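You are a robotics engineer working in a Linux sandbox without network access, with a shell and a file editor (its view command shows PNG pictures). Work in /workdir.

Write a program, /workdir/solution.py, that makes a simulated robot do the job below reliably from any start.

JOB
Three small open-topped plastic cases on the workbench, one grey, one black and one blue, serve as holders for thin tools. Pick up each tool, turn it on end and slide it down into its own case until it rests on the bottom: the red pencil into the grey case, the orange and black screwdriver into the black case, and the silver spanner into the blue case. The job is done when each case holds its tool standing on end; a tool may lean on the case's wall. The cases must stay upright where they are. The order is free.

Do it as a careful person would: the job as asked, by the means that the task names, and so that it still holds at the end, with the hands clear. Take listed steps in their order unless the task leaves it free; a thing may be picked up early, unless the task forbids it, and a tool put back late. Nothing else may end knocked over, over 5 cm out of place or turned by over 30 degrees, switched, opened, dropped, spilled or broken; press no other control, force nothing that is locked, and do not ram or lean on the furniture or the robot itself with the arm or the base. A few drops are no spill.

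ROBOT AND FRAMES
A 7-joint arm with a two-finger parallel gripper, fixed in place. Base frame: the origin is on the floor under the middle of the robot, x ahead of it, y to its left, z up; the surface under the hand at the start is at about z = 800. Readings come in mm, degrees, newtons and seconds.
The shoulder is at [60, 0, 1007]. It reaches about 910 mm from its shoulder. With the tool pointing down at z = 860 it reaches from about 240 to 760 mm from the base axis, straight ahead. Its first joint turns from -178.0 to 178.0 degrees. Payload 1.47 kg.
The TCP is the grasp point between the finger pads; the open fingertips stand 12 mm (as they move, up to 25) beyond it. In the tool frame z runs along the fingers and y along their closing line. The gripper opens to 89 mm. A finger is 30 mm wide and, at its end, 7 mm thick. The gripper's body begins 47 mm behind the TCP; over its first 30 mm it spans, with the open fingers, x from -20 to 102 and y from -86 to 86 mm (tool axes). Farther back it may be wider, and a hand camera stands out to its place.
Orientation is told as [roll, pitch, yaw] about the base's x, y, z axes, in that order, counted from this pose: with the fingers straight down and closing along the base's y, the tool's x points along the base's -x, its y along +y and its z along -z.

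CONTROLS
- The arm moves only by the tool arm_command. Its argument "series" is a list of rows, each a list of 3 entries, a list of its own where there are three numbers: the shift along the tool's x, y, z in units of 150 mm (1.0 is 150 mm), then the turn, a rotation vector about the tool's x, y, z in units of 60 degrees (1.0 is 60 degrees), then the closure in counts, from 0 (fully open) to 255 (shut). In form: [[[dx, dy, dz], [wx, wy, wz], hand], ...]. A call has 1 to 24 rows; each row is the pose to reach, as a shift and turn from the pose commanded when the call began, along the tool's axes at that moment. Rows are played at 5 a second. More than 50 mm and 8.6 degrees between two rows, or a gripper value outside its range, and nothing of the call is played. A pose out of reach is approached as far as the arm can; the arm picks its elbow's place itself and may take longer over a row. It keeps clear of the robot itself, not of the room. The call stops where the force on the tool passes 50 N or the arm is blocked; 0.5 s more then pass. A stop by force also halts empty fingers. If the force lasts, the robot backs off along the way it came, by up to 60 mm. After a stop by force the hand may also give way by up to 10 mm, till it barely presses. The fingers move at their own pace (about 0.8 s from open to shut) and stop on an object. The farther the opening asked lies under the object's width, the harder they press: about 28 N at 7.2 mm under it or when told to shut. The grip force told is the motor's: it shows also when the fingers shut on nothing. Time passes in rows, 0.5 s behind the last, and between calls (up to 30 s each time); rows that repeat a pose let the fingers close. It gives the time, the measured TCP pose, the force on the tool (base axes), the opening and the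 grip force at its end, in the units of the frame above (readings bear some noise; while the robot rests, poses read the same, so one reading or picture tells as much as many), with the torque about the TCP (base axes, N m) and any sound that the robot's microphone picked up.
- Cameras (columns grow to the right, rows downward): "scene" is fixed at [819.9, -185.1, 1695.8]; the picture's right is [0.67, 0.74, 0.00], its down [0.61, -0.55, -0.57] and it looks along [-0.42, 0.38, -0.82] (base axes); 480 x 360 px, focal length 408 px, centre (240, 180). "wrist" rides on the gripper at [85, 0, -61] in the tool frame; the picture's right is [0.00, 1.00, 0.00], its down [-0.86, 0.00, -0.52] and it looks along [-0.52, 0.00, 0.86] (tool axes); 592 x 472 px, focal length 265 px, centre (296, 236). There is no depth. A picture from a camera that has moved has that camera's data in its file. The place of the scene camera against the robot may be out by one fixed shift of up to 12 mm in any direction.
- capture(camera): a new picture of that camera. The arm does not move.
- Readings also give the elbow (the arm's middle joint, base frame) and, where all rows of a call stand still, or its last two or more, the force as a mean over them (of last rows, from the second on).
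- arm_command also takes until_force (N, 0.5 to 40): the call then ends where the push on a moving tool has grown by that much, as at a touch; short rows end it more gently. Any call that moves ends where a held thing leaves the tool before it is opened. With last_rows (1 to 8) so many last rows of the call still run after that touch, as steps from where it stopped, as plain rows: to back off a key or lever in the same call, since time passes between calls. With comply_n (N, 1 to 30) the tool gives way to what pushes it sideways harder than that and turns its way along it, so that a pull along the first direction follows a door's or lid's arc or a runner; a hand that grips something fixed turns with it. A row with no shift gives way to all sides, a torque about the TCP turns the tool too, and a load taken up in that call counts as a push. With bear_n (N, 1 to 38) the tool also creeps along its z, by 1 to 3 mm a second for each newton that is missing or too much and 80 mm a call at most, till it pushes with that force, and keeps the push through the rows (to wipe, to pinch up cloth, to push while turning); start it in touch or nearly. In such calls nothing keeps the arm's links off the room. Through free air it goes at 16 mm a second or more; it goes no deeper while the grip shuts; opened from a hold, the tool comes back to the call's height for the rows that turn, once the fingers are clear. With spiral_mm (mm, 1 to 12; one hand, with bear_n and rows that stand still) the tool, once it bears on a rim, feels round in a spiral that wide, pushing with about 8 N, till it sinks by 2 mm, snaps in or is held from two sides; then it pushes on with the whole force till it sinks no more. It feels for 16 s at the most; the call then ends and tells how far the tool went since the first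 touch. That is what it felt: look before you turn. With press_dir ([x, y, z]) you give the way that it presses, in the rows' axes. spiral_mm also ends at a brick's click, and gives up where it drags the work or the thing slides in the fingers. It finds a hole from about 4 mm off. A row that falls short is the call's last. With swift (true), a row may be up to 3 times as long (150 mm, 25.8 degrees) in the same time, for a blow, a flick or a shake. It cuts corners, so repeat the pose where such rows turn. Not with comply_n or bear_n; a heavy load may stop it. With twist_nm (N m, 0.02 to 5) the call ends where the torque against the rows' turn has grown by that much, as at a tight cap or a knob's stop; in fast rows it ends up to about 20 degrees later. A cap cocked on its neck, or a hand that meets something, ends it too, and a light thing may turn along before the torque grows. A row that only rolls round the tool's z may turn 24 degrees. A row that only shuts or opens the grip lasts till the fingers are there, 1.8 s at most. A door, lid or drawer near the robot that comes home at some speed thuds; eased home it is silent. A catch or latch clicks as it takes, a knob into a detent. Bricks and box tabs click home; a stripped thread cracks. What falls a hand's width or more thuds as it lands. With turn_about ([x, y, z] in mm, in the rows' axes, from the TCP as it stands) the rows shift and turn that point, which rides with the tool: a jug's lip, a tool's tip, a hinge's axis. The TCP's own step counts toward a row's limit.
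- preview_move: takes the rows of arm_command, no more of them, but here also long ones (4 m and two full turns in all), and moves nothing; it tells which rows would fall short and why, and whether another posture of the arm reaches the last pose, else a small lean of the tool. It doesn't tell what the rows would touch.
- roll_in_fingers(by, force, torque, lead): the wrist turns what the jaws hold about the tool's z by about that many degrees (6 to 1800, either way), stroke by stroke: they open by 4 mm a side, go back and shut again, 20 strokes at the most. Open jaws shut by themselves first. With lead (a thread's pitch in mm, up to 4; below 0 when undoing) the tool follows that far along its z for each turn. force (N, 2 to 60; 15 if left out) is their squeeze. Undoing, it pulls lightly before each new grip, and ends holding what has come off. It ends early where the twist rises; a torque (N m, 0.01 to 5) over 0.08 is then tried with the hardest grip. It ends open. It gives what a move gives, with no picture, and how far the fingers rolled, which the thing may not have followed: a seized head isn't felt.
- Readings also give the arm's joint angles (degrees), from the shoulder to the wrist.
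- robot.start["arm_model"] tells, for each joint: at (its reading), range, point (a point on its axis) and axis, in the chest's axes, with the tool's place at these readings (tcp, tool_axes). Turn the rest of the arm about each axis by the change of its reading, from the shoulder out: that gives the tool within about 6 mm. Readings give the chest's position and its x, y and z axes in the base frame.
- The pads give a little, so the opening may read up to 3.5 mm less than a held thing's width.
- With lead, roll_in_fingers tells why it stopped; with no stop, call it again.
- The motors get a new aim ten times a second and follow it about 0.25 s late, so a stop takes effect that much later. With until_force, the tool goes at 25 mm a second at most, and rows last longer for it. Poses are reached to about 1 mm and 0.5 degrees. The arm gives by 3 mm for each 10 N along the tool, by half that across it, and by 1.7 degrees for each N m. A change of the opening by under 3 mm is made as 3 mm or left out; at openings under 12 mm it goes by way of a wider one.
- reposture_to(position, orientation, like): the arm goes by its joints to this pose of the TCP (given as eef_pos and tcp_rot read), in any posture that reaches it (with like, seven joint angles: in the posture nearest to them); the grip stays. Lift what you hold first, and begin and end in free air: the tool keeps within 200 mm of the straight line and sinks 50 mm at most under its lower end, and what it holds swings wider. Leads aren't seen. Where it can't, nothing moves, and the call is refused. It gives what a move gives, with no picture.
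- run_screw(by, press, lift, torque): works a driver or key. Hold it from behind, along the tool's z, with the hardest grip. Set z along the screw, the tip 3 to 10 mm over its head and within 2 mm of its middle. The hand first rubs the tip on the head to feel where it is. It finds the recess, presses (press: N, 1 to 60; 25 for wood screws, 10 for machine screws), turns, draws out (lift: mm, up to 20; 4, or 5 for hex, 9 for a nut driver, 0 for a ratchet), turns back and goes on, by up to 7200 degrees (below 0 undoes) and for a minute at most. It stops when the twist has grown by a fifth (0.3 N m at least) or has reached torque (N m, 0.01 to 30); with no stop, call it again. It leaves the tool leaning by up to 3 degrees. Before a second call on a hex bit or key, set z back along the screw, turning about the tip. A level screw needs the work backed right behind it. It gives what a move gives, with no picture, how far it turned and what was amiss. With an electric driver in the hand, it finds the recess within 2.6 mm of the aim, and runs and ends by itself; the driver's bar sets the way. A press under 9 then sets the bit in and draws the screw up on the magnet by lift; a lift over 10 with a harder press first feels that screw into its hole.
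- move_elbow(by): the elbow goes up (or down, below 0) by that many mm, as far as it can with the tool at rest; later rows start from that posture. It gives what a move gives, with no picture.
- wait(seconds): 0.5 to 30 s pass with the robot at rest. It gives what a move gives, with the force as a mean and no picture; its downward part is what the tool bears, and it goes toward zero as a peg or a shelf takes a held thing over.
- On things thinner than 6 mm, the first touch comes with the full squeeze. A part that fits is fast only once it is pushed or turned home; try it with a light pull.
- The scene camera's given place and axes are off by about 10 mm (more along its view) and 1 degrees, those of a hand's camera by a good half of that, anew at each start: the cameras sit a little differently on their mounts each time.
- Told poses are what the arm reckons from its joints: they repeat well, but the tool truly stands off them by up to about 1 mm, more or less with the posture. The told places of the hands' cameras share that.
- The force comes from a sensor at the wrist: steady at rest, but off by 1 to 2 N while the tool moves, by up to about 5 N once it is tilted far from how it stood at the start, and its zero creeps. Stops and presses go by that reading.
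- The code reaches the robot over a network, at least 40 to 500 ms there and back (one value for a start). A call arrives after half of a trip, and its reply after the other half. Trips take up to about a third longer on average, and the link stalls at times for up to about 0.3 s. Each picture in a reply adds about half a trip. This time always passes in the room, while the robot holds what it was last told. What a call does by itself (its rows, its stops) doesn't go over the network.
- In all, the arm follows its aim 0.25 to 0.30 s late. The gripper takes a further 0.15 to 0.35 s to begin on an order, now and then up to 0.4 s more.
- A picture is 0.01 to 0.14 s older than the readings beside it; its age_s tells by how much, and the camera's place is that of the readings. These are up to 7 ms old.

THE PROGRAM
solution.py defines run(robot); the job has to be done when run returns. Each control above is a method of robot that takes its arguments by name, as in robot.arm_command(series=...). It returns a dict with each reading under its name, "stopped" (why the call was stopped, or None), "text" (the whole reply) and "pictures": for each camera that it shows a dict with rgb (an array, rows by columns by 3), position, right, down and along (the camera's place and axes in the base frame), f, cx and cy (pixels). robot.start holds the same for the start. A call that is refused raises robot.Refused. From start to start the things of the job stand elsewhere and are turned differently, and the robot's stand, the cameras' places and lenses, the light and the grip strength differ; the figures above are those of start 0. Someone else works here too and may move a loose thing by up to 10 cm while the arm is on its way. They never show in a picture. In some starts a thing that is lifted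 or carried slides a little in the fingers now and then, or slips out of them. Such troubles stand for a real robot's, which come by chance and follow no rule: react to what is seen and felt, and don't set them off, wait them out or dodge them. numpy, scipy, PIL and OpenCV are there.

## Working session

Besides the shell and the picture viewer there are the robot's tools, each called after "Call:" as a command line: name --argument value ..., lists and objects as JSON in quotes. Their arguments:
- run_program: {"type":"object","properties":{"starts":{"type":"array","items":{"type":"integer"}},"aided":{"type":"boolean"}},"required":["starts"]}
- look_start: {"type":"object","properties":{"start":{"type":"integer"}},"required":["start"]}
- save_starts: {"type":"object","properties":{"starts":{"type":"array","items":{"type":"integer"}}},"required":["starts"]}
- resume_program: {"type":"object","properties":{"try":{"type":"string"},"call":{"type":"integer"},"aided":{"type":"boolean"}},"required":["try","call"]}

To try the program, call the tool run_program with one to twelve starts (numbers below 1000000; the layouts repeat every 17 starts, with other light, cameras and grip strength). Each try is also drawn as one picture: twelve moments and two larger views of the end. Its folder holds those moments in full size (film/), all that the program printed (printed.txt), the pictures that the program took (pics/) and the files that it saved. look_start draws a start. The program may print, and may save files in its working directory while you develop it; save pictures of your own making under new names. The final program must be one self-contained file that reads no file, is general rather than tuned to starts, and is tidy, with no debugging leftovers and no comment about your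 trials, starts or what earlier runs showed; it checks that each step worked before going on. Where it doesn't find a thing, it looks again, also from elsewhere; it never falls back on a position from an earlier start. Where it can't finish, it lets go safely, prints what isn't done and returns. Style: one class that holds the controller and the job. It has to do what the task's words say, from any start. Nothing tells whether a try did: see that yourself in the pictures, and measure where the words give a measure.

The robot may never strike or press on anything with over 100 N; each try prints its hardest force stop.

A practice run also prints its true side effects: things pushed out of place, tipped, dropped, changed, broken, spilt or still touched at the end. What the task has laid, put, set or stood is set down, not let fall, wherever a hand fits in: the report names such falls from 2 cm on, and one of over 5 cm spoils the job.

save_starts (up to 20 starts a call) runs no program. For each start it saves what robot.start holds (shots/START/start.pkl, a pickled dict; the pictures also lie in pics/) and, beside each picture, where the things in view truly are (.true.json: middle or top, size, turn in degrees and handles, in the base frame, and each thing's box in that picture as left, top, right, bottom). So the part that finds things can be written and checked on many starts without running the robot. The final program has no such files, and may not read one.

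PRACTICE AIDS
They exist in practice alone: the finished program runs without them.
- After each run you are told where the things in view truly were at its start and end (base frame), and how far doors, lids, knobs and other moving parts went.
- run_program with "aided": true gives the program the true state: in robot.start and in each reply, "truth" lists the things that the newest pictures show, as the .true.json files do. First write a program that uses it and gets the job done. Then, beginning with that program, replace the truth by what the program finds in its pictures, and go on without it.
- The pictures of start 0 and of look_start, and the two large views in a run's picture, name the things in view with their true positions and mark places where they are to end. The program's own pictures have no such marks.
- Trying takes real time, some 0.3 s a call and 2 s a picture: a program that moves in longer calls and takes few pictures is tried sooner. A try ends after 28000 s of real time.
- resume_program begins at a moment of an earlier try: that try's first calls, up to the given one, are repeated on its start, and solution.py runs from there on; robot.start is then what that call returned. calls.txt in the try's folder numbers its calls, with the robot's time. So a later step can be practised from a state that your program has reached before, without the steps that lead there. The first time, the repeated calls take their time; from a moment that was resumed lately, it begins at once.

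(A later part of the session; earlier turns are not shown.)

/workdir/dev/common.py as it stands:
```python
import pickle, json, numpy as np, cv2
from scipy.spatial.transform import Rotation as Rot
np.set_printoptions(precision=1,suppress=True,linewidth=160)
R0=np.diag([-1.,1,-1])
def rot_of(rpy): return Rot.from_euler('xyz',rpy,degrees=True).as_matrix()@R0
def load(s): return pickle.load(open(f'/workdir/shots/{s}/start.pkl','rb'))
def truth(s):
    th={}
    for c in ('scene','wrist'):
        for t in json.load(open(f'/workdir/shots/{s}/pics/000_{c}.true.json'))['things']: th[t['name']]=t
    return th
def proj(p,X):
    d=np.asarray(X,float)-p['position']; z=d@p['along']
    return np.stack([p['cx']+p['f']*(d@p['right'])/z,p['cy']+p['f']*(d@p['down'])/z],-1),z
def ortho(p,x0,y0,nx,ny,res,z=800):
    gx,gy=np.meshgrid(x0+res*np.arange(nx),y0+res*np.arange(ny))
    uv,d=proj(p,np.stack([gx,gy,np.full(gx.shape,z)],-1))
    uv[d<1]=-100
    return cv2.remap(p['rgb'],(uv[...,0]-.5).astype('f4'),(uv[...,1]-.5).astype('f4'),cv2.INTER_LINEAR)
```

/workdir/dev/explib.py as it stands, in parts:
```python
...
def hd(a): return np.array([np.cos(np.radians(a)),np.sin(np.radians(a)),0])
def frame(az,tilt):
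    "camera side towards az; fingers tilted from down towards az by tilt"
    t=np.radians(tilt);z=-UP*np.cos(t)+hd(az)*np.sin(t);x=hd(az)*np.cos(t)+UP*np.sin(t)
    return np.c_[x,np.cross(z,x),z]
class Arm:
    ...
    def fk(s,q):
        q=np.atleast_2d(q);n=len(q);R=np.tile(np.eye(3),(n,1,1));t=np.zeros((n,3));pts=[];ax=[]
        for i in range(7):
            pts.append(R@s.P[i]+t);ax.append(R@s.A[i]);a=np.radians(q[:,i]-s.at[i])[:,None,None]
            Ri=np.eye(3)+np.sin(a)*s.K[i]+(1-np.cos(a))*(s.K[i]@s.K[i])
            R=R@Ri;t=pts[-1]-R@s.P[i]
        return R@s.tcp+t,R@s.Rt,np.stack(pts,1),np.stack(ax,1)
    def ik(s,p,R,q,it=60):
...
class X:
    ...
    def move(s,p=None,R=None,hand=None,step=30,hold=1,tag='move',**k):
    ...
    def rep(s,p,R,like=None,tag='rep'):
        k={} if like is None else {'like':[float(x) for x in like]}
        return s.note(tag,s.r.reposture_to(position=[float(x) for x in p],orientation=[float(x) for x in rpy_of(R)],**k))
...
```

Call:
run_program --starts '[0]' --aided true

```text
start 0: the program ran to its end; ended at 28 s after 26 calls; force stops 0; side effects: none; picture: runs/003_start0/film.png
truly, at the start (base frame, mm): pencil middle [508.0, 484.0, 804.0], turned 166.0 degrees; rivet case middle [660.0, -52.0, 865.0], turned -81.0 degrees; cross screwdriver middle [332.0, 336.0, 815.0], turned -38.0 degrees; drill bit case middle [484.0, 170.0, 853.0], turned -84.0 degrees; spanner middle [543.0, -61.0, 804.0], turned 77.0 degrees; driver bit case middle [614.0, 360.0, 855.0], turned -73.0 degrees
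truly, at the end (base frame, mm): pencil middle [680.0, -42.0, 888.0], turned 47.0 degrees; rivet case middle [660.0, -52.0, 865.0], turned -81.0 degrees; cross screwdriver middle [332.0, 336.0, 815.0], turned -38.0 degrees; drill bit case middle [484.0, 170.0, 853.0], turned -84.0 degrees; spanner middle [543.0, -61.0, 804.0], turned 77.0 degrees; driver bit case middle [614.0, 360.0, 855.0], turned -73.0 degrees; feeder jar middle [766.0, -30.0, 886.0], turned 180.0 degrees; feeder jar middle [867.0, 22.0, 886.0], turned 180.0 degrees; sandpaper middle [595.0, -343.0, 801.0], its own corners [[674.0, -318.0, 800.0], [582.0, -261.0, 800.0], [516.0, -368.0, 800.0], [608.0, -424.0, 800.0]], 100% lying open; feeder jar lid middle [867.0, 22.0, 807.0], turned 180.0 degrees
']
{'name': 'pencil', 'centre': [662.0, -54.0, 1062.0], 'size': [172.0, 8.0, 8.0], 'yaw': -141.0, 'tilt': 90, 'foot_top_z': [976.0, 1148.0]}
17 move {'time': 22.7, 'eef_pos': [640.0, -49.8, 1022.4], 'tcp_rot': [-1.1, 89.1, 174.2], 'wrist_force': [-0.3, 0.3, 0.1], 'gripper_width': 6.8, 'gripper_force': 28.0, 'joint angles': [-95.4, -68.3, 87.7, 139.1, 175.6, 49.4, -108.8], 'stopped': None} []
18 cap_wrist {'stopped': None} ['wrist']
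19 cap_scene {'stopped': None} ['scene']
{'name': 'pencil', 'centre': [661.0, -53.0, 964.0], 'size': [172.0, 8.0, 8.0], 'yaw': -12.0, 'tilt': 89, 'foot_top_z': [878.0, 1050.0]}
20 move {'time': 24.0, 'eef_pos': [639.8, -48.4, 1011.5], 'tcp_rot': [-0.3, 87.8, 175.7], 'wrist_force': [-0.5, -0.1, 0.0], 'gripper_width': 6.8, 'gripper_force': 28.0, 'joint angles': [-96.3, -92.6, 88.2, 140.0, 175.1, 52.5, -84.3], 'stopped': None} []
time: 24.0
eef_pos: [639.8, -48.4, 1011.5]
tcp_rot: [-0.3, 87.8, 175.7]
wrist_force: [-0.5, -0.1, 0.0]
torque: [-0.01, 0.02, 0.05]
gripper_width: 6.8
gripper_force: 28.0
joint angles: [-96.3, -92.6, 88.2, 140.0, 175.1, 52.5, -84.3]
elbow: [144.1, 284.9, 995.1]
out of reach, approached as far as the arm can: row 3 (row 3: joint 5 at its end (1 is at the shoulder); short by 3.0 mm and 1.0 degrees)
joints allow a turn about the tool's z of: [310.0, -110.0]
chest position: [0.1, -0.1, 1007.0]
chest axes: [[1.0, 0.0, 0.0], [0.0, 1.0, 0.0], [0.0, 0.0, 1.0]]
21 cap_wrist {'stopped': None} ['wrist']
22 cap_scene {'stopped': None} ['scene']
{'name': 'pencil', 'centre': [660.0, -52.0, 953.0], 'size': [172.0, 8.0, 8.0], 'yaw': -7.0, 'tilt': 88, 'foot_top_z': [867.0, 1039.0]}
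23 move {'time': 26.4, 'eef_pos': [639.9, -48.2, 1011.5], 'tcp_rot': [-0.6, 87.8, 175.5], 'wrist_force': [-0.5, 0.0, -0.1], 'gripper_width': 26.0, 'gripper_force': 0.2, 'joint angles': [-96.2, -92.5, 88.2, 140.0, 175.1, 52.5, -84.4], 'stopped': None} []
24 cap_wrist {'stopped': None} ['wrist']
{'name': 'pencil', 'centre': [680.0, -42.0, 888.0], 'size': [172.0, 8.0, 8.0], 'yaw': 47.0, 'tilt': 74, 'foot_top_z': [804.0, 972.0]}
25 move {'time': 27.9, 'eef_pos': [560.3, -40.7, 1031.2], 'tcp_rot': [-0.9, 87.8, 175.2], 'wrist_force': [-0.3, 0.1, -0.1], 'gripper_width': 26.0, 'gripper_force': 0.0, 'joint angles': [-81.9, -91.5, 84.4, 155.5, 170.1, 53.7, -83.8], 'stopped': None} []
26 cap_wrist {'stopped': None} ['wrist']
{'name': 'pencil', 'centre': [680.0, -42.0, 888.0], 'size': [172.0, 8.0, 8.0], 'yaw': 47.0, 'tilt': 74, 'foot_top_z': [804.0, 972.0]}
```

```bash
cd /workdir/runs/003_start0; ls . pics film; cut -c1-290 printed.txt | grep -E "^[0-9]+ |^\[|stopped|touch" | sed "s/'//g" | head -24; cat calls.txt | cut -c1-150 | head -5
```

```text
.:
calls.txt
film
film.png
log.pkl
pics
printed.txt
solution.py

film:
00_0s.png
01_5s.png
02_5s.png
03_11s.png
04_19s.png
05_19s.png
06_19s.png
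07_19s.png
08_23s.png
09_24s.png
10_24s.png
11_28s.png

pics:
000_scene.json
000_scene.png
000_wrist.json
000_wrist.png
003_wrist.json
003_wrist.png
006_wrist.json
006_wrist.png
011_wrist.json
011_wrist.png
013_wrist.json
013_wrist.png
016_wrist.json
016_wrist.png
017_scene.json
017_scene.png
019_wrist.json
019_wrist.png
021_wrist.json
021_wrist.png
022_scene.json
022_scene.png
024_wrist.json
024_wrist.png
025_scene.json
025_scene.png
027_wrist.json
027_wrist.png
029_wrist.json
029_wrist.png
0 start {time: 0.0, eef_pos: [306.8, 315.2, 1184.8], tcp_rot: [-0.1, -0.1, 0.1], wrist_force: [0.0, 0.0, 0.0], gripper_width: 88.8, gripper_force: 0.1, joint angles: [51.7, -10.7, 0.3, 92.3, -0.1, 98.4, -128.1], stopped: None} [scene, wrist]
dict_keys([stopped, text, time, eef_pos, tcp_rot, wrist_force, torque, gripper_width, gripper_force, joint angles, elbow, chest position, chest axes, truth, pictures, arm_model])
1 move {time: 1.6, eef_pos: [306.7, 315.4, 1184.8], tcp_rot: [-0.1, -0.1, 0.1], wrist_force: [0.0, -0.1, 0.1], gripper_width: 88.8, gripper_force: 0.1, joint angles: [51.7, -10.7, 0.3, 92.3, -0.1, 98.4, -128.1], stopped: None} []
chest axes: [[1.0, 0.0, 0.0], [0.0, 1.0, 0.0], [0.0, 0.0, 1.0]] dict_keys([stopped, text, time, eef_pos, tcp_rot, wrist_force, mean force, torque, gripper_width, gripper_force, joint angles, elbow, "joints allow a turn about the tools z of", chest position, ches
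[[  51.4   33.9    0.9   64.    -0.5   82.1 -113.7]] [ True]
2 rep {time: 3.3, eef_pos: [449.6, 498.9, 1003.7], tcp_rot: [-0.3, 0.0, -14.0], wrist_force: [0.0, -0.3, -0.3], gripper_width: 88.8, gripper_force: 0.1, joint angles: [51.0, 34.3, 1.6, 63.3, -1.0, 82.7, -113.5], stopped: None} []
3 cap_wrist {stopped: None} [wrist]
taken dict_keys([stopped, text, taken, truth, pictures])
4 move {time: 5.2, eef_pos: [450.2, 498.8, 853.9], tcp_rot: [0.4, 0.1, -13.9], wrist_force: [-0.1, -0.1, -0.3], gripper_width: 26.0, gripper_force: 0.1, joint angles: [49.5, 37.8, 3.1, 82.6, -1.9, 59.4, -113.1], stopped: None} []
5 cap_wrist {stopped: None} [wrist]
6 move {time: 7.4, eef_pos: [450.0, 499.0, 825.5], tcp_rot: [0.0, -0.2, -13.9], wrist_force: [-0.2, -0.7, 0.7], gripper_width: 26.0, gripper_force: 0.4, joint angles: [49.6, 40.1, 3.3, 83.6, -2.7, 56.3, -112.5], stopped: "stopped in row 8: the force on the tool changed by a
stopped in row 8: the force on the tool changed by as much as was asked; the commanded pose now lies on the rows line, as far along as the tool got
7 move {time: 8.4, eef_pos: [449.7, 499.1, 826.7], tcp_rot: [0.1, -0.3, -13.9], wrist_force: [-0.2, -0.1, 0.4], gripper_width: 26.0, gripper_force: 0.1, joint angles: [49.6, 39.9, 3.3, 83.7, -2.8, 56.2, -112.4], stopped: None} []
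8 move {time: 10.6, eef_pos: [450.0, 498.8, 826.3], tcp_rot: [0.0, 0.1, -14.1], wrist_force: [-0.2, -0.3, -0.2], gripper_width: 7.2, gripper_force: 27.8, joint angles: [49.4, 40.1, 3.4, 83.4, -2.5, 56.6, -112.5], stopped: None} []
9 cap_wrist {stopped: None} [wrist]
10 move {time: 12.9, eef_pos: [449.8, 499.1, 1026.3], tcp_rot: [0.0, 0.0, -14.2], wrist_force: [-0.4, -0.2, -0.1], gripper_width: 7.6, gripper_force: 28.0, joint angles: [48.7, 35.0, 5.7, 58.7, -3.2, 86.5, -112.3], stopped: None} []
11 cap_wrist {stopped: None} [wrist]
[[ -30.1  -33.7   24.8  148.6  171.    28.6 -159.1]
12 rep {time: 19.1, eef_pos: [540.3, -41.6, 1120.1], tcp_rot: [159.8, 90.0, -25.4], wrist_force: [-0.5, 0.3, -0.1], gripper_width: 6.8, gripper_force: 27.7, joint angles: [-34.1, -34.9, 28.8, 148.7, 170.5, 29.0, -155.7], stopped: None} []
13 cap_wrist {stopped: None} [wrist]
14 cap_scene {stopped: None} [scene]
15 move {time: 21.0, eef_pos: [640.4, -50.0, 1120.7], tcp_rot: [151.5, 90.0, -33.5], wrist_force: [-0.2, -0.1, 0.0], gripper_width: 6.8, gripper_force: 28.0, joint angles: [-67.9, -20.7, 60.1, 131.0, 171.9, 32.1, -155.2], stopped: None} []
16 cap_wrist {stopped: None} [wrist]
17 move {time: 22.7, eef_pos: [640.0, -49.8, 1022.4], tcp_rot: [-1.1, 89.1, 174.2], wrist_force: [-0.3, 0.3, 0.1], gripper_width: 6.8, gripper_force: 28.0, joint angles: [-95.4, -68.3, 87.7, 139.1, 175.6, 49.4, -108.8], stopped: None} []
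1 1.6 s arm_command
2 3.3 s reposture_to
3 3.3 s capture
4 5.2 s arm_command
5 5.2 s capture
```

View /workdir/runs/003_start0/film.png

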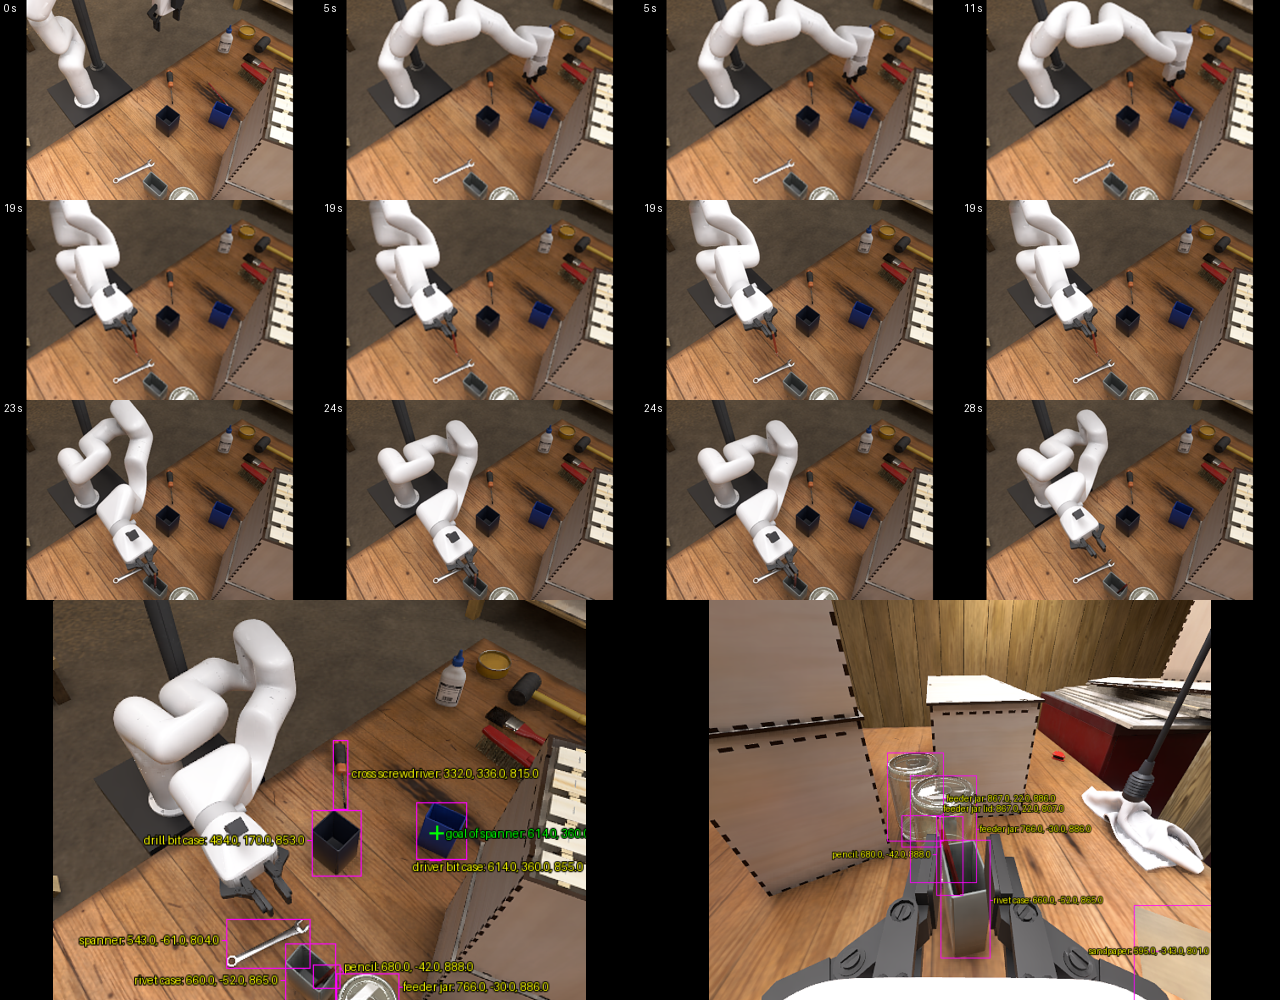

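```bash
cd /workdir; cat > dev/tile.py <<'E'
import sys,cv2,numpy as np
out=sys.argv[1];cols=int(sys.argv[2]);sc=float(sys.argv[3]);T=[]
for f in sys.argv[4:]:
    im=cv2.imread(f);c=np.zeros((472,592,3),'u1');h,w=im.shape[:2]
    if h>472 or w>592: k=min(472/h,592/w);im=cv2.resize(im,None,fx=k,fy=k,interpolation=cv2.INTER_AREA);h,w=im.shape[:2]
    c[:h,:w]=im;c=cv2.resize(c,None,fx=sc,fy=sc,interpolation=cv2.INTER_AREA if sc<1 else cv2.INTER_CUBIC);cv2.putText(c,'/'.join(f.split('/')[-3::2])[-32:],(3,12),0,.4,(0,255,0));T.append(c)
while len(T)%cols: T.append(T[0]*0)
cv2.imwrite('/workdir/view/'+out,np.vstack([np.hstack(T[i:i+cols]) for i in range(0,len(T),cols)]))
E
P=runs/003_start0/pics; python3 dev/tile.py t.png 3 1 $P/{003,006,011,013,016,019}_wrist.png
```

```text
(no output)
```

View /workdir/view/t.png

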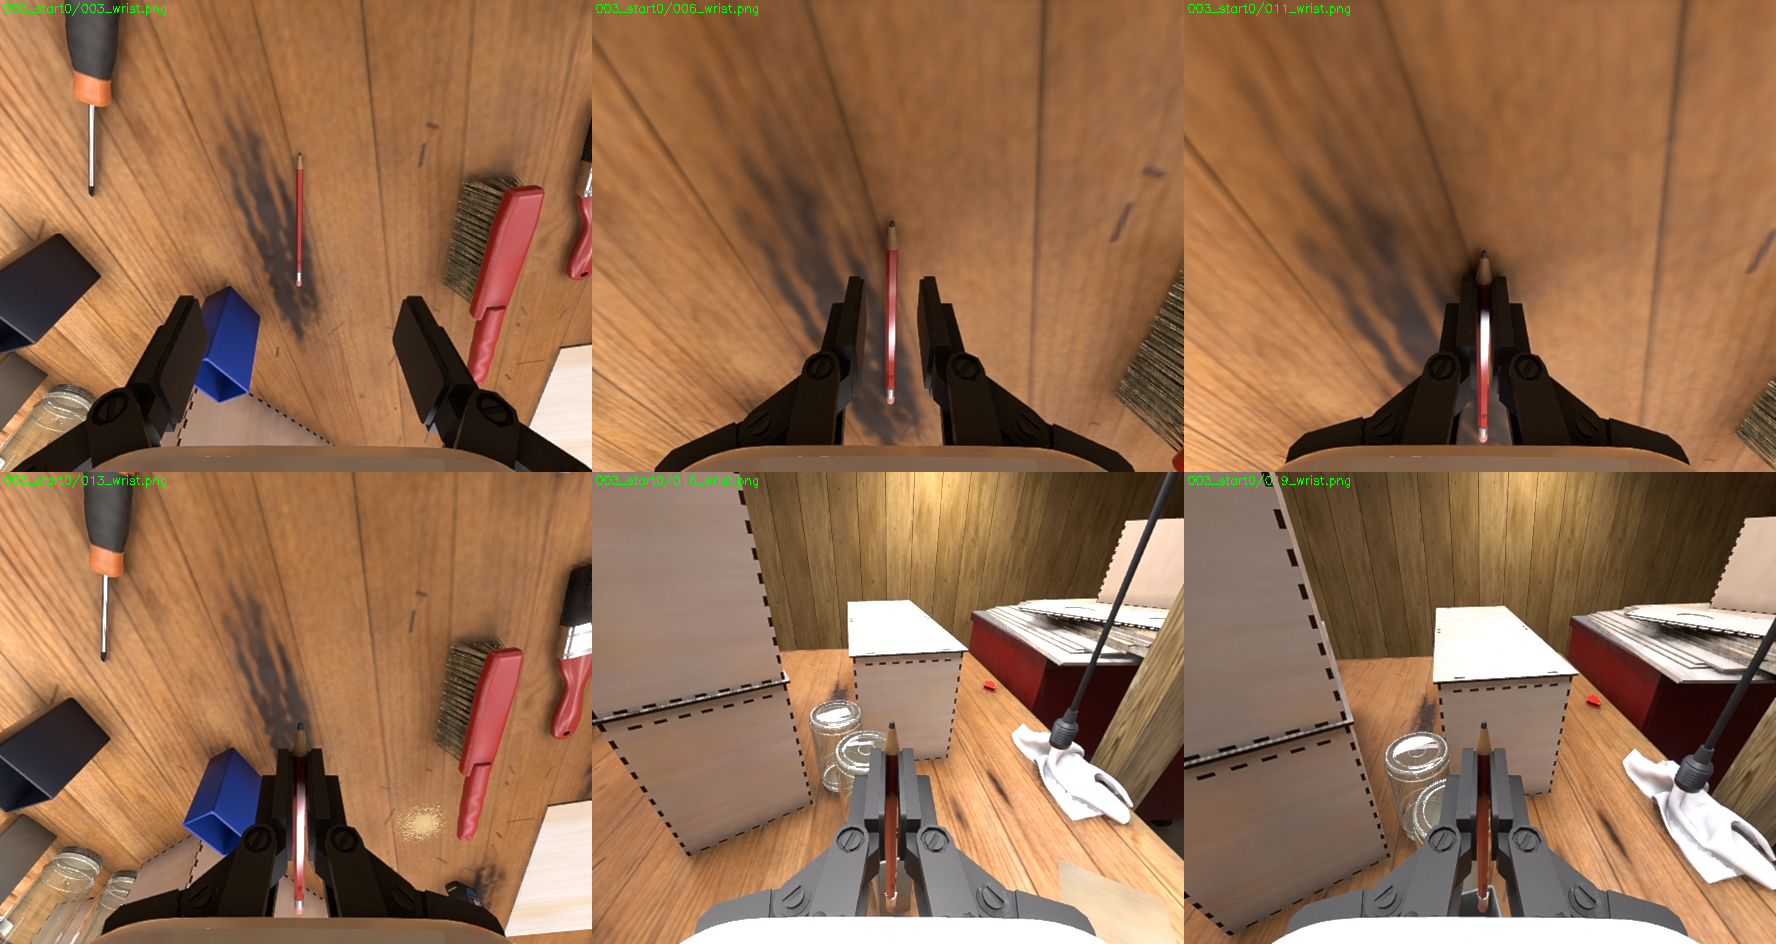

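```bash
cd /workdir/dev; cat > a4.py <<'E'
from common import *
from explib import Arm
tiles=[]
def sph(arm,q,w):
    t,R,P,A=[a[0] for a in arm.fk(q)]
    S=[]
    H=[(0,0,-170,46),(0,0,-215,48),(0,0,-260,50),(0,0,-125,42),(0,25,-95,32),(0,-25,-95,32),(0,30,-58,24),(0,-30,-58,24),(0,0,-58,24),(-40,0,-100,28),(85,0,-65,24),(55,0,-100,14)]
    for h in H: S.append((t+R@h[:3],h[3]))
    root=P[4]-A[4]*342.5
    S+=[(P[4],65),(P[3],85),(P[1],85),((P[1]+P[2])/2,75),(P[2],70)]+[(P[4]-A[4]*k,65) for k in(85,170,255)]+[(root,70)]
    return S
L=pickle.load(open('../runs/003_start0/log.pkl','rb'));arm=Arm(load(0))
items=[(L[i][1]['pictures']['scene'],L[i][2]['joint angles']) for i in (14,22)]+[(load(s)['pictures']['scene'],load(s)['joint angles']) for s in (1,4,9,15)]
for p,q in items:
    im=cv2.resize(p['rgb'],None,fx=1.3,fy=1.3,interpolation=cv2.INTER_CUBIC)
    for c,r in sph(arm,q,8):
        u,z=proj(p,c);cv2.circle(im,tuple((u*1.3).astype(int)),int(1.3*r*p['f']/z),(0,255,0))
    u,z=proj(p,np.array([[-40,190,740],[-40,190,1400]]));cv2.line(im,tuple((u[0]*1.3).astype(int)),tuple((u[1]*1.3).astype(int)),(255,0,0))
    tiles.append(im)
cv2.imwrite('../view/t.png',np.vstack([np.hstack(tiles[:3]),np.hstack(tiles[3:])])[...,::-1])
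def ray(s,u,v):
    p=load(s)['pictures']['scene'];return p['position'],p['along']+p['right']*(u-240)/p['f']+p['down']*(v-180)/p['f']
def tri(l):
    A=0;b=0
    for o,d in l:
        d=d/np.linalg.norm(d);M=np.eye(3)-np.outer(d,d);A=A+M;b=b+M@o
    return np.linalg.solve(A,b)
print('pole foot',tri([ray(0,128,118),ray(2,103,133),ray(3,416,193),ray(4,372,157),ray(5,50,250),ray(15,435,243)]))
A=[];b=[]
for s,u,v in ((0,97,0),(3,480,60),(4,430,0),(8,0,10),(12,58,0),(15,480,150),(2,60,50)):
    o,d=ray(s,u,v);n=np.array([-d[1],d[0]]);n/=np.linalg.norm(n);A.append(n);b.append(n@o[:2])
print(np.linalg.lstsq(A,b,rcond=None)[0])
E
python3 a4.py
```

```text
pole foot [-90.8 170.1 748.2]
[-78.  167.7]
```

View /workdir/view/t.png

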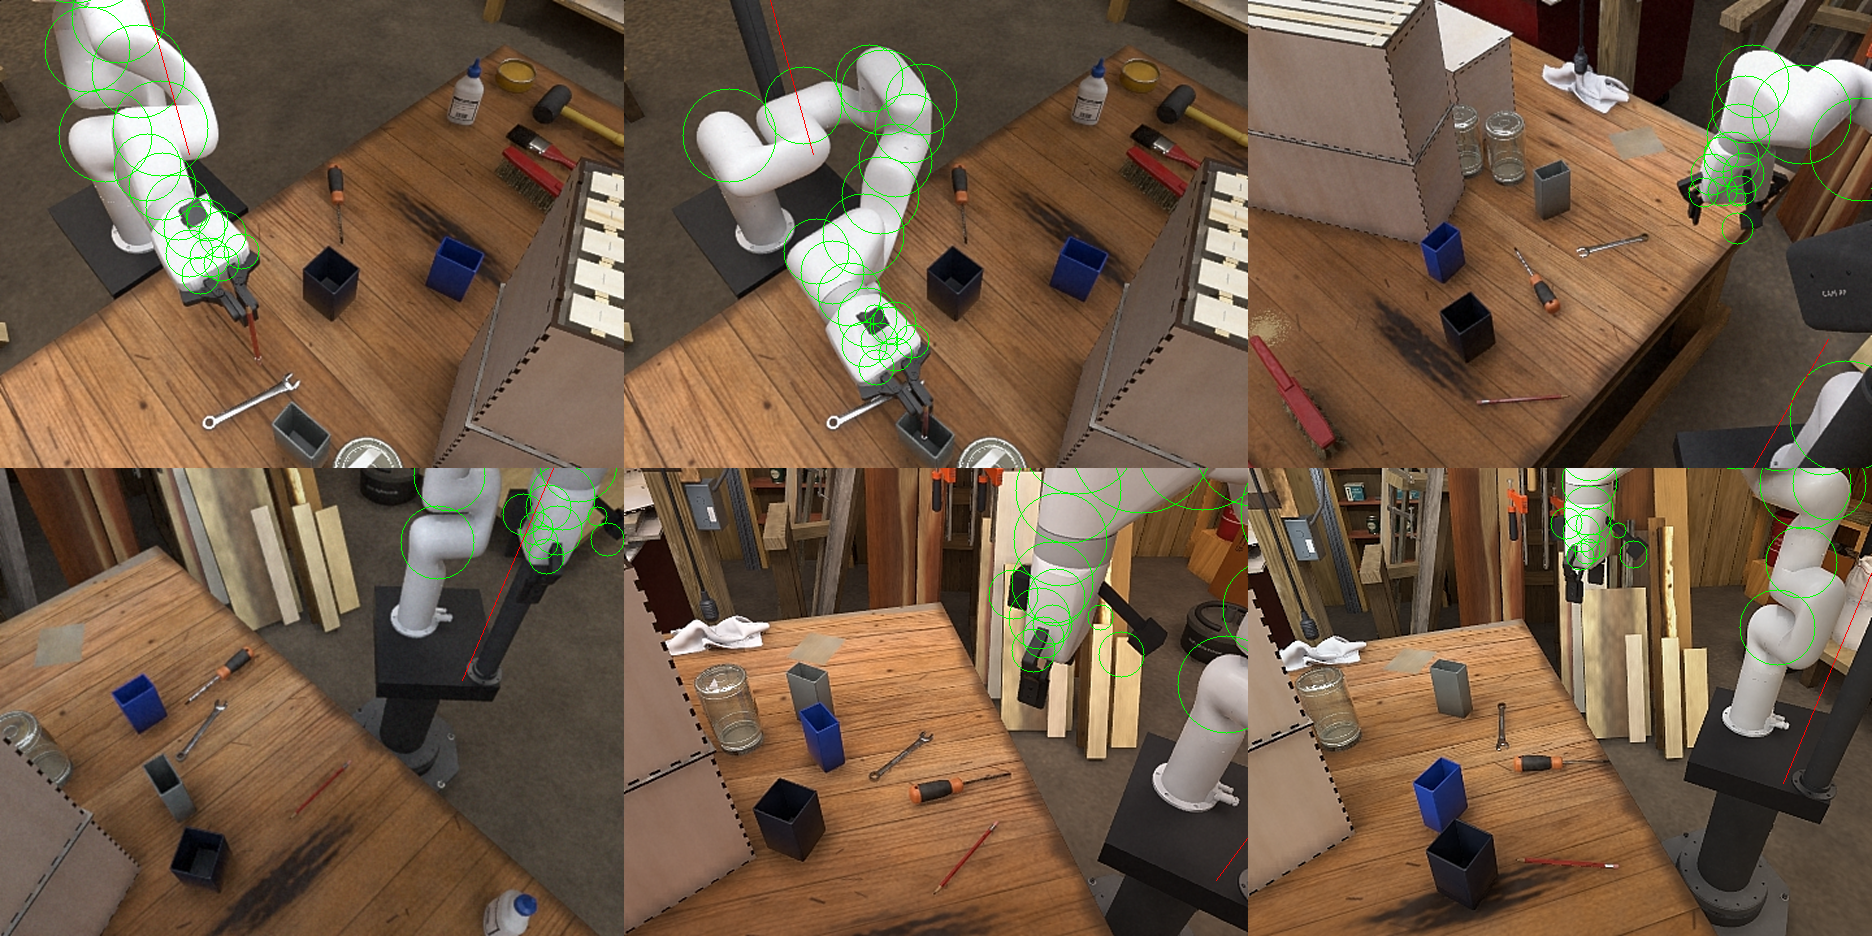

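```bash
cd /workdir; cat > solution.py <<'E'
import sys; sys.path.insert(0,'/workdir/dev')
from explib import *
def run(robot):
    x=X(robot);x.note=lambda t,o,n=x.note:(setattr(x,'last',o) if 'eef_pos' in o else None) or o
    rng=np.random.default_rng(0);A=x.arm;out=[]
    for r in (460,600,750,850):
      for dev in (0,20,-20,40,60):
        base=-50;p=np.array([60,0,960])+hd(base)*(r-22);R=frame(base+dev,90)
        seeds=rng.uniform([-110,-40,-70,30,-170,-90,-170],[10,70,70,160,170,120,170],(200,7))
        q,ok=A.ik(p,R,seeds);q=q[ok]
        if not len(q): print(r,dev,'none');continue
        q2,ok=A.ik(p+UP*140,R,q);q,q2=q[ok],q2[ok]
        if not len(q): print(r,dev,'none2');continue
        _,_,P,_=A.fk(q)
        mg=np.minimum(np.minimum(q-A.lim[:,0],A.lim[:,1]-q).min(1),np.minimum(q2-A.lim[:,0],A.lim[:,1]-q2).min(1))
        cost=-np.minimum(mg,35)*3-P[:,3,2]*.3-np.minimum(P[:,4,2],1000)*.5+np.abs(q2-q).max(1)
        b=np.argmin(cost)
        print('\nr',r,'dev',dev,'top',q2[b],'pred',q[b],'wrist z',P[b,4,2].round(),'elbow z',P[b,3,2].round())
        try: x.rep(p+UP*140,R,q2[b])
        except robot.Refused as e: print('refused',e);continue
        print('  at',x.q)
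        if not out:
            o=robot.preview_move(series=[[list(x.R.T@(-UP)*k/150),[0,0,0],0] for k in (30,60,90,140,600)]);print(o);out.append(1)
        for k in (70,0):
            o=x.move(p+UP*k,R,step=15);print('    ',x.q,x.p-p-UP*k,o['elbow'],[l for l in o['text'].split('\n') if 'reach' in l],o['stopped'])
        x.move(p+UP*140,R);print('  back',x.q)
E
```

```text
(no output)
```

Call:
run_program --starts '[3]' --aided true

```text
start 3: the program ran to its end; ended at 231 s after 77 calls; force stops 0; side effects: none; picture: runs/004_start3/film.png
truly, at the start (base frame, mm): pencil middle [493.0, 101.0, 804.0], turned -103.0 degrees; rivet case middle [618.0, -333.0, 865.0], turned -26.0 degrees; cross screwdriver middle [379.0, 94.0, 815.0], turned -108.0 degrees; drill bit case middle [618.0, 110.0, 853.0], turned 68.0 degrees; spanner middle [338.0, -407.0, 804.0], turned -32.0 degrees; driver bit case middle [509.0, -135.0, 855.0], turned -71.0 degrees; glue bottle middle [280.0, 400.0, 887.0], turned -150.0 degrees
truly, at the end (base frame, mm): pencil middle [493.0, 101.0, 804.0], turned -103.0 degrees; rivet case middle [618.0, -333.0, 865.0], turned -26.0 degrees; cross screwdriver middle [379.0, 94.0, 815.0], turned -108.0 degrees; drill bit case middle [618.0, 110.0, 853.0], turned 68.0 degrees; spanner middle [338.0, -407.0, 804.0], turned -32.0 degrees; driver bit case middle [509.0, -135.0, 855.0], turned -71.0 degrees; extension cord middle [784.0, -744.0, 1145.0]; cord connector middle [784.0, -744.0, 928.0], turned 180.0 degrees; sandpaper middle [545.0, -693.0, 801.0], its own corners [[624.0, -668.0, 800.0], [532.0, -611.0, 800.0], [466.0, -718.0, 800.0], [558.0, -774.0, 800.0]], 100% lying open; feeder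 jar middle [716.0, -380.0, 886.0], turned 180.0 degrees; rag middle [810.0, -816.0, 804.0], its own corners [[946.0, -877.0, 690.0], [963.0, -791.0, 813.0], [683.0, -735.0, 803.0], [734.0, -863.0, 755.0]], 37% lying open; feeder jar lid middle [716.0, -380.0, 807.0], turned 180.0 degrees; feeder jar middle [817.0, -328.0, 886.0], turned 180.0 degrees
  0.7] [183.0, -187.1, 1203.0] [] None
  back [ -51.1   26.5  -14.4   94.2  114.8   62.1 -124.2]

r 750 dev 60 top [ -66.1   40.    -3.4   73.7   96.6   80.5 -114.1] pred [ -66.8   51.3   -2.5   75.6   98.6   81.9 -127.3] wrist z 1006.0 elbow z 1149.0
  at [ -66.3   39.9   -3.    74.    96.6   80.3 -114.2]
     [ -66.9   44.8   -2.4   76.1   97.5   81.  -121.3] [-0.8 -0.6 -0.1] [153.9, -225.1, 1177.9] [] None
     [ -67.3   51.2   -1.7   75.7   98.3   81.5 -127.4] [ 0.2 -0.2  0.4] [158.9, -242.2, 1150.0] [] None
  back [ -66.9   40.3   -2.1   73.3   95.8   80.4 -113.9]

r 850 dev 0 top [ 109.4  -56.7 -135.1   74.3   11.1  -36.7  -45.3] pred [ 109.7  -73.7 -135.4   71.    -5.   -45.6  -39. ] wrist z 901.0 elbow z 1053.0
  at [ 102.5  -66.6 -111.    72.4   15.1  -38.9  -72.1]
     [ 101.7  -75.6 -110.3   74.     3.5  -42.5  -67.9] [ 0.4 -0.4 -0.5] [166.0, -272.0, 1062.0] [] None
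     [ 102.1  -84.6 -110.7   72.1   -7.2  -44.2  -64.1] [-0.4 -0.3 -0.2] [170.1, -276.9, 1016.0] [] None
  back [ 102.4  -66.6 -110.8   72.7   15.1  -39.1  -72.3]

r 850 dev 20 top [ -47.    40.5   -9.8   70.5  131.4   33.3 -129.6] pred [ -48.6   50.3   -9.1   75.1  144.    44.2 -144.8] wrist z 1022.0 elbow z 1155.0
  at [ -46.4   40.5  -10.8   70.8  132.    33.8 -129.6]
     [ -47.    44.6  -10.8   74.2  139.3   39.5 -138.1] [-0.3 -0.5 -0.5] [218.1, -184.0, 1179.0] [] None
     [ -47.5   50.4  -10.7   75.3  144.6   44.9 -144.3] [ 0.4  0.2 -0.2] [227.9, -196.9, 1154.0] [] None
  back [ -45.2   40.6  -12.6   70.8  132.3   34.2 -128.8]

r 850 dev -20 top [ -54.4   40.6   11.9   70.7 -132.    34.   128.9] pred [ -52.7   50.4   11.    75.3 -144.6   44.8  144. ] wrist z 1021.0 elbow z 1154.0
  at [ -52.6   40.4    9.1   70.5 -131.2   32.9  129.7]
     [ -51.6   44.3    8.4   74.  -138.4   38.3  138.6] [ 0.1 -0.   0.6] [215.9, -185.0, 1180.1] [] None
     [ -51.9   50.3    9.8   75.3 -144.2   44.3  144.5] [-0.2  0.1 -0.4] [226.0, -197.9, 1155.0] [] None
  back [ -53.    40.6   10.1   70.5 -130.6   33.8  128.6]

r 850 dev 40 top [ -53.1   48.8  -13.3   60.3  112.6   57.2 -111.6] pred [ -55.    58.7  -10.4   63.   119.6   61.2 -125.9] wrist z 1005.0 elbow z 1115.0
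  at [ -53.9   48.6  -12.    60.5  111.9   56.8 -112.1]
     [ -55.    52.7   -9.9   63.1  115.4   58.5 -120. ] [-0.  -0.3 -0.3] [203.8, -222.0, 1142.9] [] None
     [ -56.2   58.5   -8.2   63.1  118.3   60.3 -126.6] [0.3 0.4 0. ] [208.1, -234.0, 1116.0] [] None
  back [ -54.6   48.6  -10.5   60.2  110.9   56.2 -112.1]
850 60 none
```

```bash
cd /workdir; cut -c1-420 $(ls -d runs/* | tail -1)/printed.txt | tail -n +2 | grep -v '^$'
```

```text
r 460 dev 0 top [ 56.3 -85.5 -64.4 162.9  25.7 -90.9 -93. ] pred [  54.5  -95.9 -102.6  166.2  -13.7  -91.   -92.7] wrist z 964.0 elbow z 966.0
  at [ 53.  -79.4 -65.7 163.7  25.9 -88.1 -86.4]
{'stopped': None, 'text': "would fall short: row 5 (row 5: the arm would meet the robot's body; short by 283.0 mm and 0.0 degrees; another posture of the arm reaches the last pose)", 'would fall short': "row 5 (row 5: the arm would meet the robot's body; short by 283.0 mm and 0.0 degrees; another posture of the arm reaches the last pose)", 'truth': [{'name': 'pencil', 'centre': [493.0, 101.0, 804.0], 'size': [172.0, 
     [ 54.5 -83.5 -85.1 167.1   6.2 -91.5 -84.8] [ 0.2  0.3 -0.6] [-65.9, -266.9, 1045.2] [] None
     [  56.5  -88.1 -104.2  165.9  -12.8  -92.8  -85. ] [-0.   0.4  0.5] [-58.9, -273.0, 1004.0] [] None
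  back [ 52.8 -79.3 -65.2 163.7  26.8 -88.  -86.2]
r 460 dev 20 top [ -78.9  -40.2   15.4  160.9  130.6   51.4 -131.7] pred [ -83.2  -13.5   16.1  166.6  140.2   71.5 -160.6] wrist z 1032.0 elbow z 1304.0
  at [ -77.4  -40.    14.2  160.8  130.3   50.6 -131.9]
     [ -79.   -29.4   14.3  165.5  137.2   60.4 -146.4] [-0.7 -0.1 -0.2] [53.9, 100.1, 1287.0] [] None
     [ -81.   -13.6   13.7  166.5  139.8   70.8 -160.9] [-0.5 -1.2  0.3] [69.1, 20.9, 1303.9] [] None
  back [ -77.1  -40.    14.   160.8  130.7   50.2 -132.3]
r 460 dev -20 top [ -22.6  -39.8  -14.1  160.8 -130.6   50.6  132.4] pred [ -18.5  -13.3  -14.4  166.6 -140.1   71.3  160.8] wrist z 1032.0 elbow z 1304.0
  at [ -21.9  -39.8  -14.5  160.8 -130.3   51.1  132.1]
     [ -19.6  -30.2  -16.1  165.6 -137.8   60.1  146. ] [-0.2  0.5 -0.2] [-43.0, 20.9, 1286.0] [] None
     [ -16.4  -13.5  -16.5  166.6 -140.2   71.6  160.4] [ 0.7 -0.4  0.5] [37.2, -9.0, 1303.9] [] None
  back [ -22.1  -40.2  -14.5  161.  -130.5   50.9  132. ]
r 460 dev 40 top [ -63.2  -26.4  -13.1  152.6  101.4   66.8 -130.5] pred [ -64.6   -1.8  -15.8  155.4  107.5   81.  -155.1] wrist z 1029.0 elbow z 1302.0
  at [ -60.6  -26.7  -15.4  152.5  100.7   65.8 -130.5]
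     [ -59.6  -16.4  -18.7  155.5  104.4   71.9 -143.1] [ 0.4  0.4 -0.2] [28.2, 22.0, 1301.9] [] None
     [ -59.1   -2.3  -21.1  155.7  107.9   80.4 -155.2] [0.2 0.  0.2] [62.7, -42.1, 1301.9] [] None
  back [ -60.9  -26.6  -15.1  152.6  100.8   65.9 -130.5]
r 460 dev 60 top [ -90.4   -8.8    5.2  137.9   87.3   94.6 -129.3] pred [ -89.6   10.7    5.1  139.6   85.6   91.4 -150.3] wrist z 1026.0 elbow z 1285.0
  at [ -86.7   -8.8    1.7  138.    87.    94.1 -129.1]
     [ -85.6   -0.1    0.8  140.    86.3   93.1 -139.8] [ 0.2 -0.2  0.2] [65.0, -52.1, 1300.1] [] None
     [ -84.7   10.8    0.   139.4   85.9   92.3 -150.2] [-0.1 -0.8 -0.2] [70.0, -106.0, 1285.0] [] None
  back [ -83.    -9.    -1.7  138.    86.7   93.5 -129. ]
r 600 dev 0 top [-52.4   9.4   2.6 142.    0.2 -61.4  -0.5] pred [-51.9  35.7   2.2 137.5  -0.2 -83.1  -1.3] wrist z 884.0 elbow z 1215.0
  at [-118.2   57.8   93.7  139.6   15.7  -69.2  -66.7]
     [-112.8   65.3   82.   140.6    3.9  -75.3  -65.3] [-0.  -0.3 -0.5] [4.1, -268.0, 1122.9] [] None
     [-108.6   73.4   71.3  138.9   -7.7  -79.4  -64.8] [-0.6  0.6  1. ] [16.1, -287.0, 1074.9] [] None
  back [-117.9   57.6   93.5  139.3   16.1  -69.4  -66.4]
r 600 dev 20 top [  -4.3  -11.8  -51.1  132.5  138.4   38.6 -155.3] pred [ -12.    14.6  -48.8  140.2  148.4   69.4 -155.2] wrist z 1029.0 elbow z 1282.0
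  at [  -3.9  -11.9  -51.5  132.4  138.1   38.5 -155.2]
     [  -5.    -0.4  -54.3  137.8  142.4   53.6 -156. ] [-0.3  0.6 -0.3] [85.1, -45.1, 1300.0] [] None
     [  -8.3   15.4  -52.4  140.4  149.3   69.6 -154.6] [-0.  -0.2 -0.4] [162.2, -57.0, 1281.1] [] None
  back [  -5.   -11.9  -50.5  132.6  138.3   38.7 -155.3]
r 600 dev -20 top [ -92.4  -11.1   48.1  132.7 -138.3   39.2  154.5] pred [ -85.3   13.9   46.2  140.2 -148.1   68.9  155.9] wrist z 1029.0 elbow z 1283.0
  at [ -87.6  -10.3   43.5  132.9 -138.4   39.8  153.6]
     [ -85.3   -0.4   44.5  137.7 -142.8   53.5  156.1] [-0.1  0.3  0.4] [100.0, -32.1, 1300.1] [] None
     [ -81.9   13.2   43.   139.9 -147.1   68.4  156.3] [-0.  -0.5  0.1] [110.1, -98.1, 1282.9] [] None
  back [ -87.6  -10.4   43.6  132.9 -138.3   40.   153.6]
r 600 dev 40 top [   9.     0.7  -77.4  127.7  111.1   65.9 -132.2] pred [ -14.1   30.4  -59.4  132.1  128.9   93.4 -140.5] wrist z 1019.0 elbow z 1246.0
  at [  -2.6    0.   -65.4  127.8  110.8   65.1 -132.1]
     [  -9.4   15.5  -63.   131.   120.1   80.7 -137.5] [-0.7 -1.2 -0.2] [152.0, -63.0, 1283.0] [] None
     [ -17.3   28.1  -55.7  131.9  127.6   91.4 -141.9] [ 0.8  0.3 -0.1] [204.1, -89.9, 1250.9] [] None
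  back [  -2.6    0.1  -65.7  127.8  111.    65.6 -132.4]
r 600 dev 60 top [ -39.2   16.3  -39.6  112.7   99.8   94.1 -124.9] pred [ -44.6   32.7  -35.   114.5  105.1  101.  -140. ] wrist z 1018.0 elbow z 1231.0
  at [ -38.9   16.1  -39.8  112.9   99.6   93.8 -124.9]
     [ -41.4   23.8  -38.   114.9  102.5   97.6 -132.8] [-0.  -0.2 -0.6] [155.9, -127.9, 1258.0] [] None
     [ -44.7   33.   -35.1  114.2  105.1  101.7 -139.7] [-0.1 -0.1  0.5] [178.0, -159.0, 1229.0] [] None
  back [ -40.3   15.8  -38.2  112.9   99.4   93.4 -125.1]
r 750 dev 0 top [-50.3  31.3   0.4 107.4   0.1 -48.7  -0.3] pred [-50.2  50.    0.4 103.3  -0.  -63.3  -0.3] wrist z 884.0 elbow z 1155.0
  at [ -2.9  72.4 -90.  103.9 -14.5 -56.2  85.2]
     [ -3.2  80.5 -85.3 106.   -3.7 -58.5  81.9] [-0.  -0.  -0.1] [346.0, -68.0, 1051.0] [] None
     [ -4.4  88.6 -80.2 104.7   6.8 -59.9  78.7] [ 0.3 -0.1 -0.2] [348.1, -73.9, 1004.8] [] None
  back [ -2.9  72.  -89.7 104.  -14.3 -56.4  84.5]
r 750 dev 20 top [ -33.8   20.9  -24.6  101.6  138.8   43.  -137.8] pred [ -36.9   33.8  -22.7  106.4  149.6   58.  -149. ] wrist z 1025.0 elbow z 1224.0
  at [ -32.7   21.   -26.   101.9  139.2   43.5 -137.9]
     [ -33.7   26.8  -25.8  105.2  145.3   51.1 -143.9] [0.3 0.2 0. ] [193.0, -115.9, 1247.1] [] None
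     [ -35.1   34.3  -24.9  106.5  149.8   58.9 -147.9] [-0.   0.3 -0.6] [215.1, -136.1, 1222.1] [] None
  back [ -31.7   21.4  -27.4  101.5  138.6   43.8 -136.6]
r 750 dev -20 top [ -63.7   20.6   21.7  101.5 -138.6   42.5  138.6] pred [ -60.9   33.4   20.2  106.2 -149.1   57.4  150. ] wrist z 1026.0 elbow z 1225.0
  at [ -60.7   20.3   18.4  101.4 -138.1   42.   139.3]
     [ -59.3   25.7   17.7  104.7 -143.8   49.4  146. ] [0.4 0.1 0.2] [162.1, -139.9, 1249.1] [] None
     [ -59.7   33.    18.6  106.3 -149.2   56.7  150.7] [-0.7 -0.3  0.7] [176.2, -165.0, 1226.0] [] None
  back [ -60.9   20.3   18.6  101.4 -138.1   42.3  139.2]
r 750 dev 40 top [ -50.6   26.7  -15.2   94.2  115.    62.8 -124. ] pred [ -53.2   39.2  -13.1   96.5  122.3   70.1 -138. ] wrist z 1017.0 elbow z 1202.0
  at [ -51.6   26.5  -14.1   94.1  114.5   62.4 -124.3]
     [ -52.7   32.1  -13.1   96.6  118.7   66.2 -131.7] [-0.   0.5 -1.2] [170.9, -165.0, 1228.0] [] None
     [ -53.7   38.8  -12.3   96.8  122.2   69.5 -138.3] [-0.   0.2  0.7] [183.0, -187.1, 1203.0] [] None
  back [ -51.1   26.5  -14.4   94.2  114.8   62.1 -124.2]
r 750 dev 60 top [ -66.1   40.    -3.4   73.7   96.6   80.5 -114.1] pred [ -66.8   51.3   -2.5   75.6   98.6   81.9 -127.3] wrist z 1006.0 elbow z 1149.0
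  at [ -66.3   39.9   -3.    74.    96.6   80.3 -114.2]
     [ -66.9   44.8   -2.4   76.1   97.5   81.  -121.3] [-0.8 -0.6 -0.1] [153.9, -225.1, 1177.9] [] None
     [ -67.3   51.2   -1.7   75.7   98.3   81.5 -127.4] [ 0.2 -0.2  0.4] [158.9, -242.2, 1150.0] [] None
  back [ -66.9   40.3   -2.1   73.3   95.8   80.4 -113.9]
r 850 dev 0 top [ 109.4  -56.7 -135.1   74.3   11.1  -36.7  -45.3] pred [ 109.7  -73.7 -135.4   71.    -5.   -45.6  -39. ] wrist z 901.0 elbow z 1053.0
  at [ 102.5  -66.6 -111.    72.4   15.1  -38.9  -72.1]
     [ 101.7  -75.6 -110.3   74.     3.5  -42.5  -67.9] [ 0.4 -0.4 -0.5] [166.0, -272.0, 1062.0] [] None
     [ 102.1  -84.6 -110.7   72.1   -7.2  -44.2  -64.1] [-0.4 -0.3 -0.2] [170.1, -276.9, 1016.0] [] None
  back [ 102.4  -66.6 -110.8   72.7   15.1  -39.1  -72.3]
r 850 dev 20 top [ -47.    40.5   -9.8   70.5  131.4   33.3 -129.6] pred [ -48.6   50.3   -9.1   75.1  144.    44.2 -144.8] wrist z 1022.0 elbow z 1155.0
  at [ -46.4   40.5  -10.8   70.8  132.    33.8 -129.6]
     [ -47.    44.6  -10.8   74.2  139.3   39.5 -138.1] [-0.3 -0.5 -0.5] [218.1, -184.0, 1179.0] [] None
     [ -47.5   50.4  -10.7   75.3  144.6   44.9 -144.3] [ 0.4  0.2 -0.2] [227.9, -196.9, 1154.0] [] None
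  back [ -45.2   40.6  -12.6   70.8  132.3   34.2 -128.8]
r 850 dev -20 top [ -54.4   40.6   11.9   70.7 -132.    34.   128.9] pred [ -52.7   50.4   11.    75.3 -144.6   44.8  144. ] wrist z 1021.0 elbow z 1154.0
  at [ -52.6   40.4    9.1   70.5 -131.2   32.9  129.7]
     [ -51.6   44.3    8.4   74.  -138.4   38.3  138.6] [ 0.1 -0.   0.6] [215.9, -185.0, 1180.1] [] None
     [ -51.9   50.3    9.8   75.3 -144.2   44.3  144.5] [-0.2  0.1 -0.4] [226.0, -197.9, 1155.0] [] None
  back [ -53.    40.6   10.1   70.5 -130.6   33.8  128.6]
r 850 dev 40 top [ -53.1   48.8  -13.3   60.3  112.6   57.2 -111.6] pred [ -55.    58.7  -10.4   63.   119.6   61.2 -125.9] wrist z 1005.0 elbow z 1115.0
  at [ -53.9   48.6  -12.    60.5  111.9   56.8 -112.1]
     [ -55.    52.7   -9.9   63.1  115.4   58.5 -120. ] [-0.  -0.3 -0.3] [203.8, -222.0, 1142.9] [] None
     [ -56.2   58.5   -8.2   63.1  118.3   60.3 -126.6] [0.3 0.4 0. ] [208.1, -234.0, 1116.0] [] None
  back [ -54.6   48.6  -10.5   60.2  110.9   56.2 -112.1]
850 60 none
```

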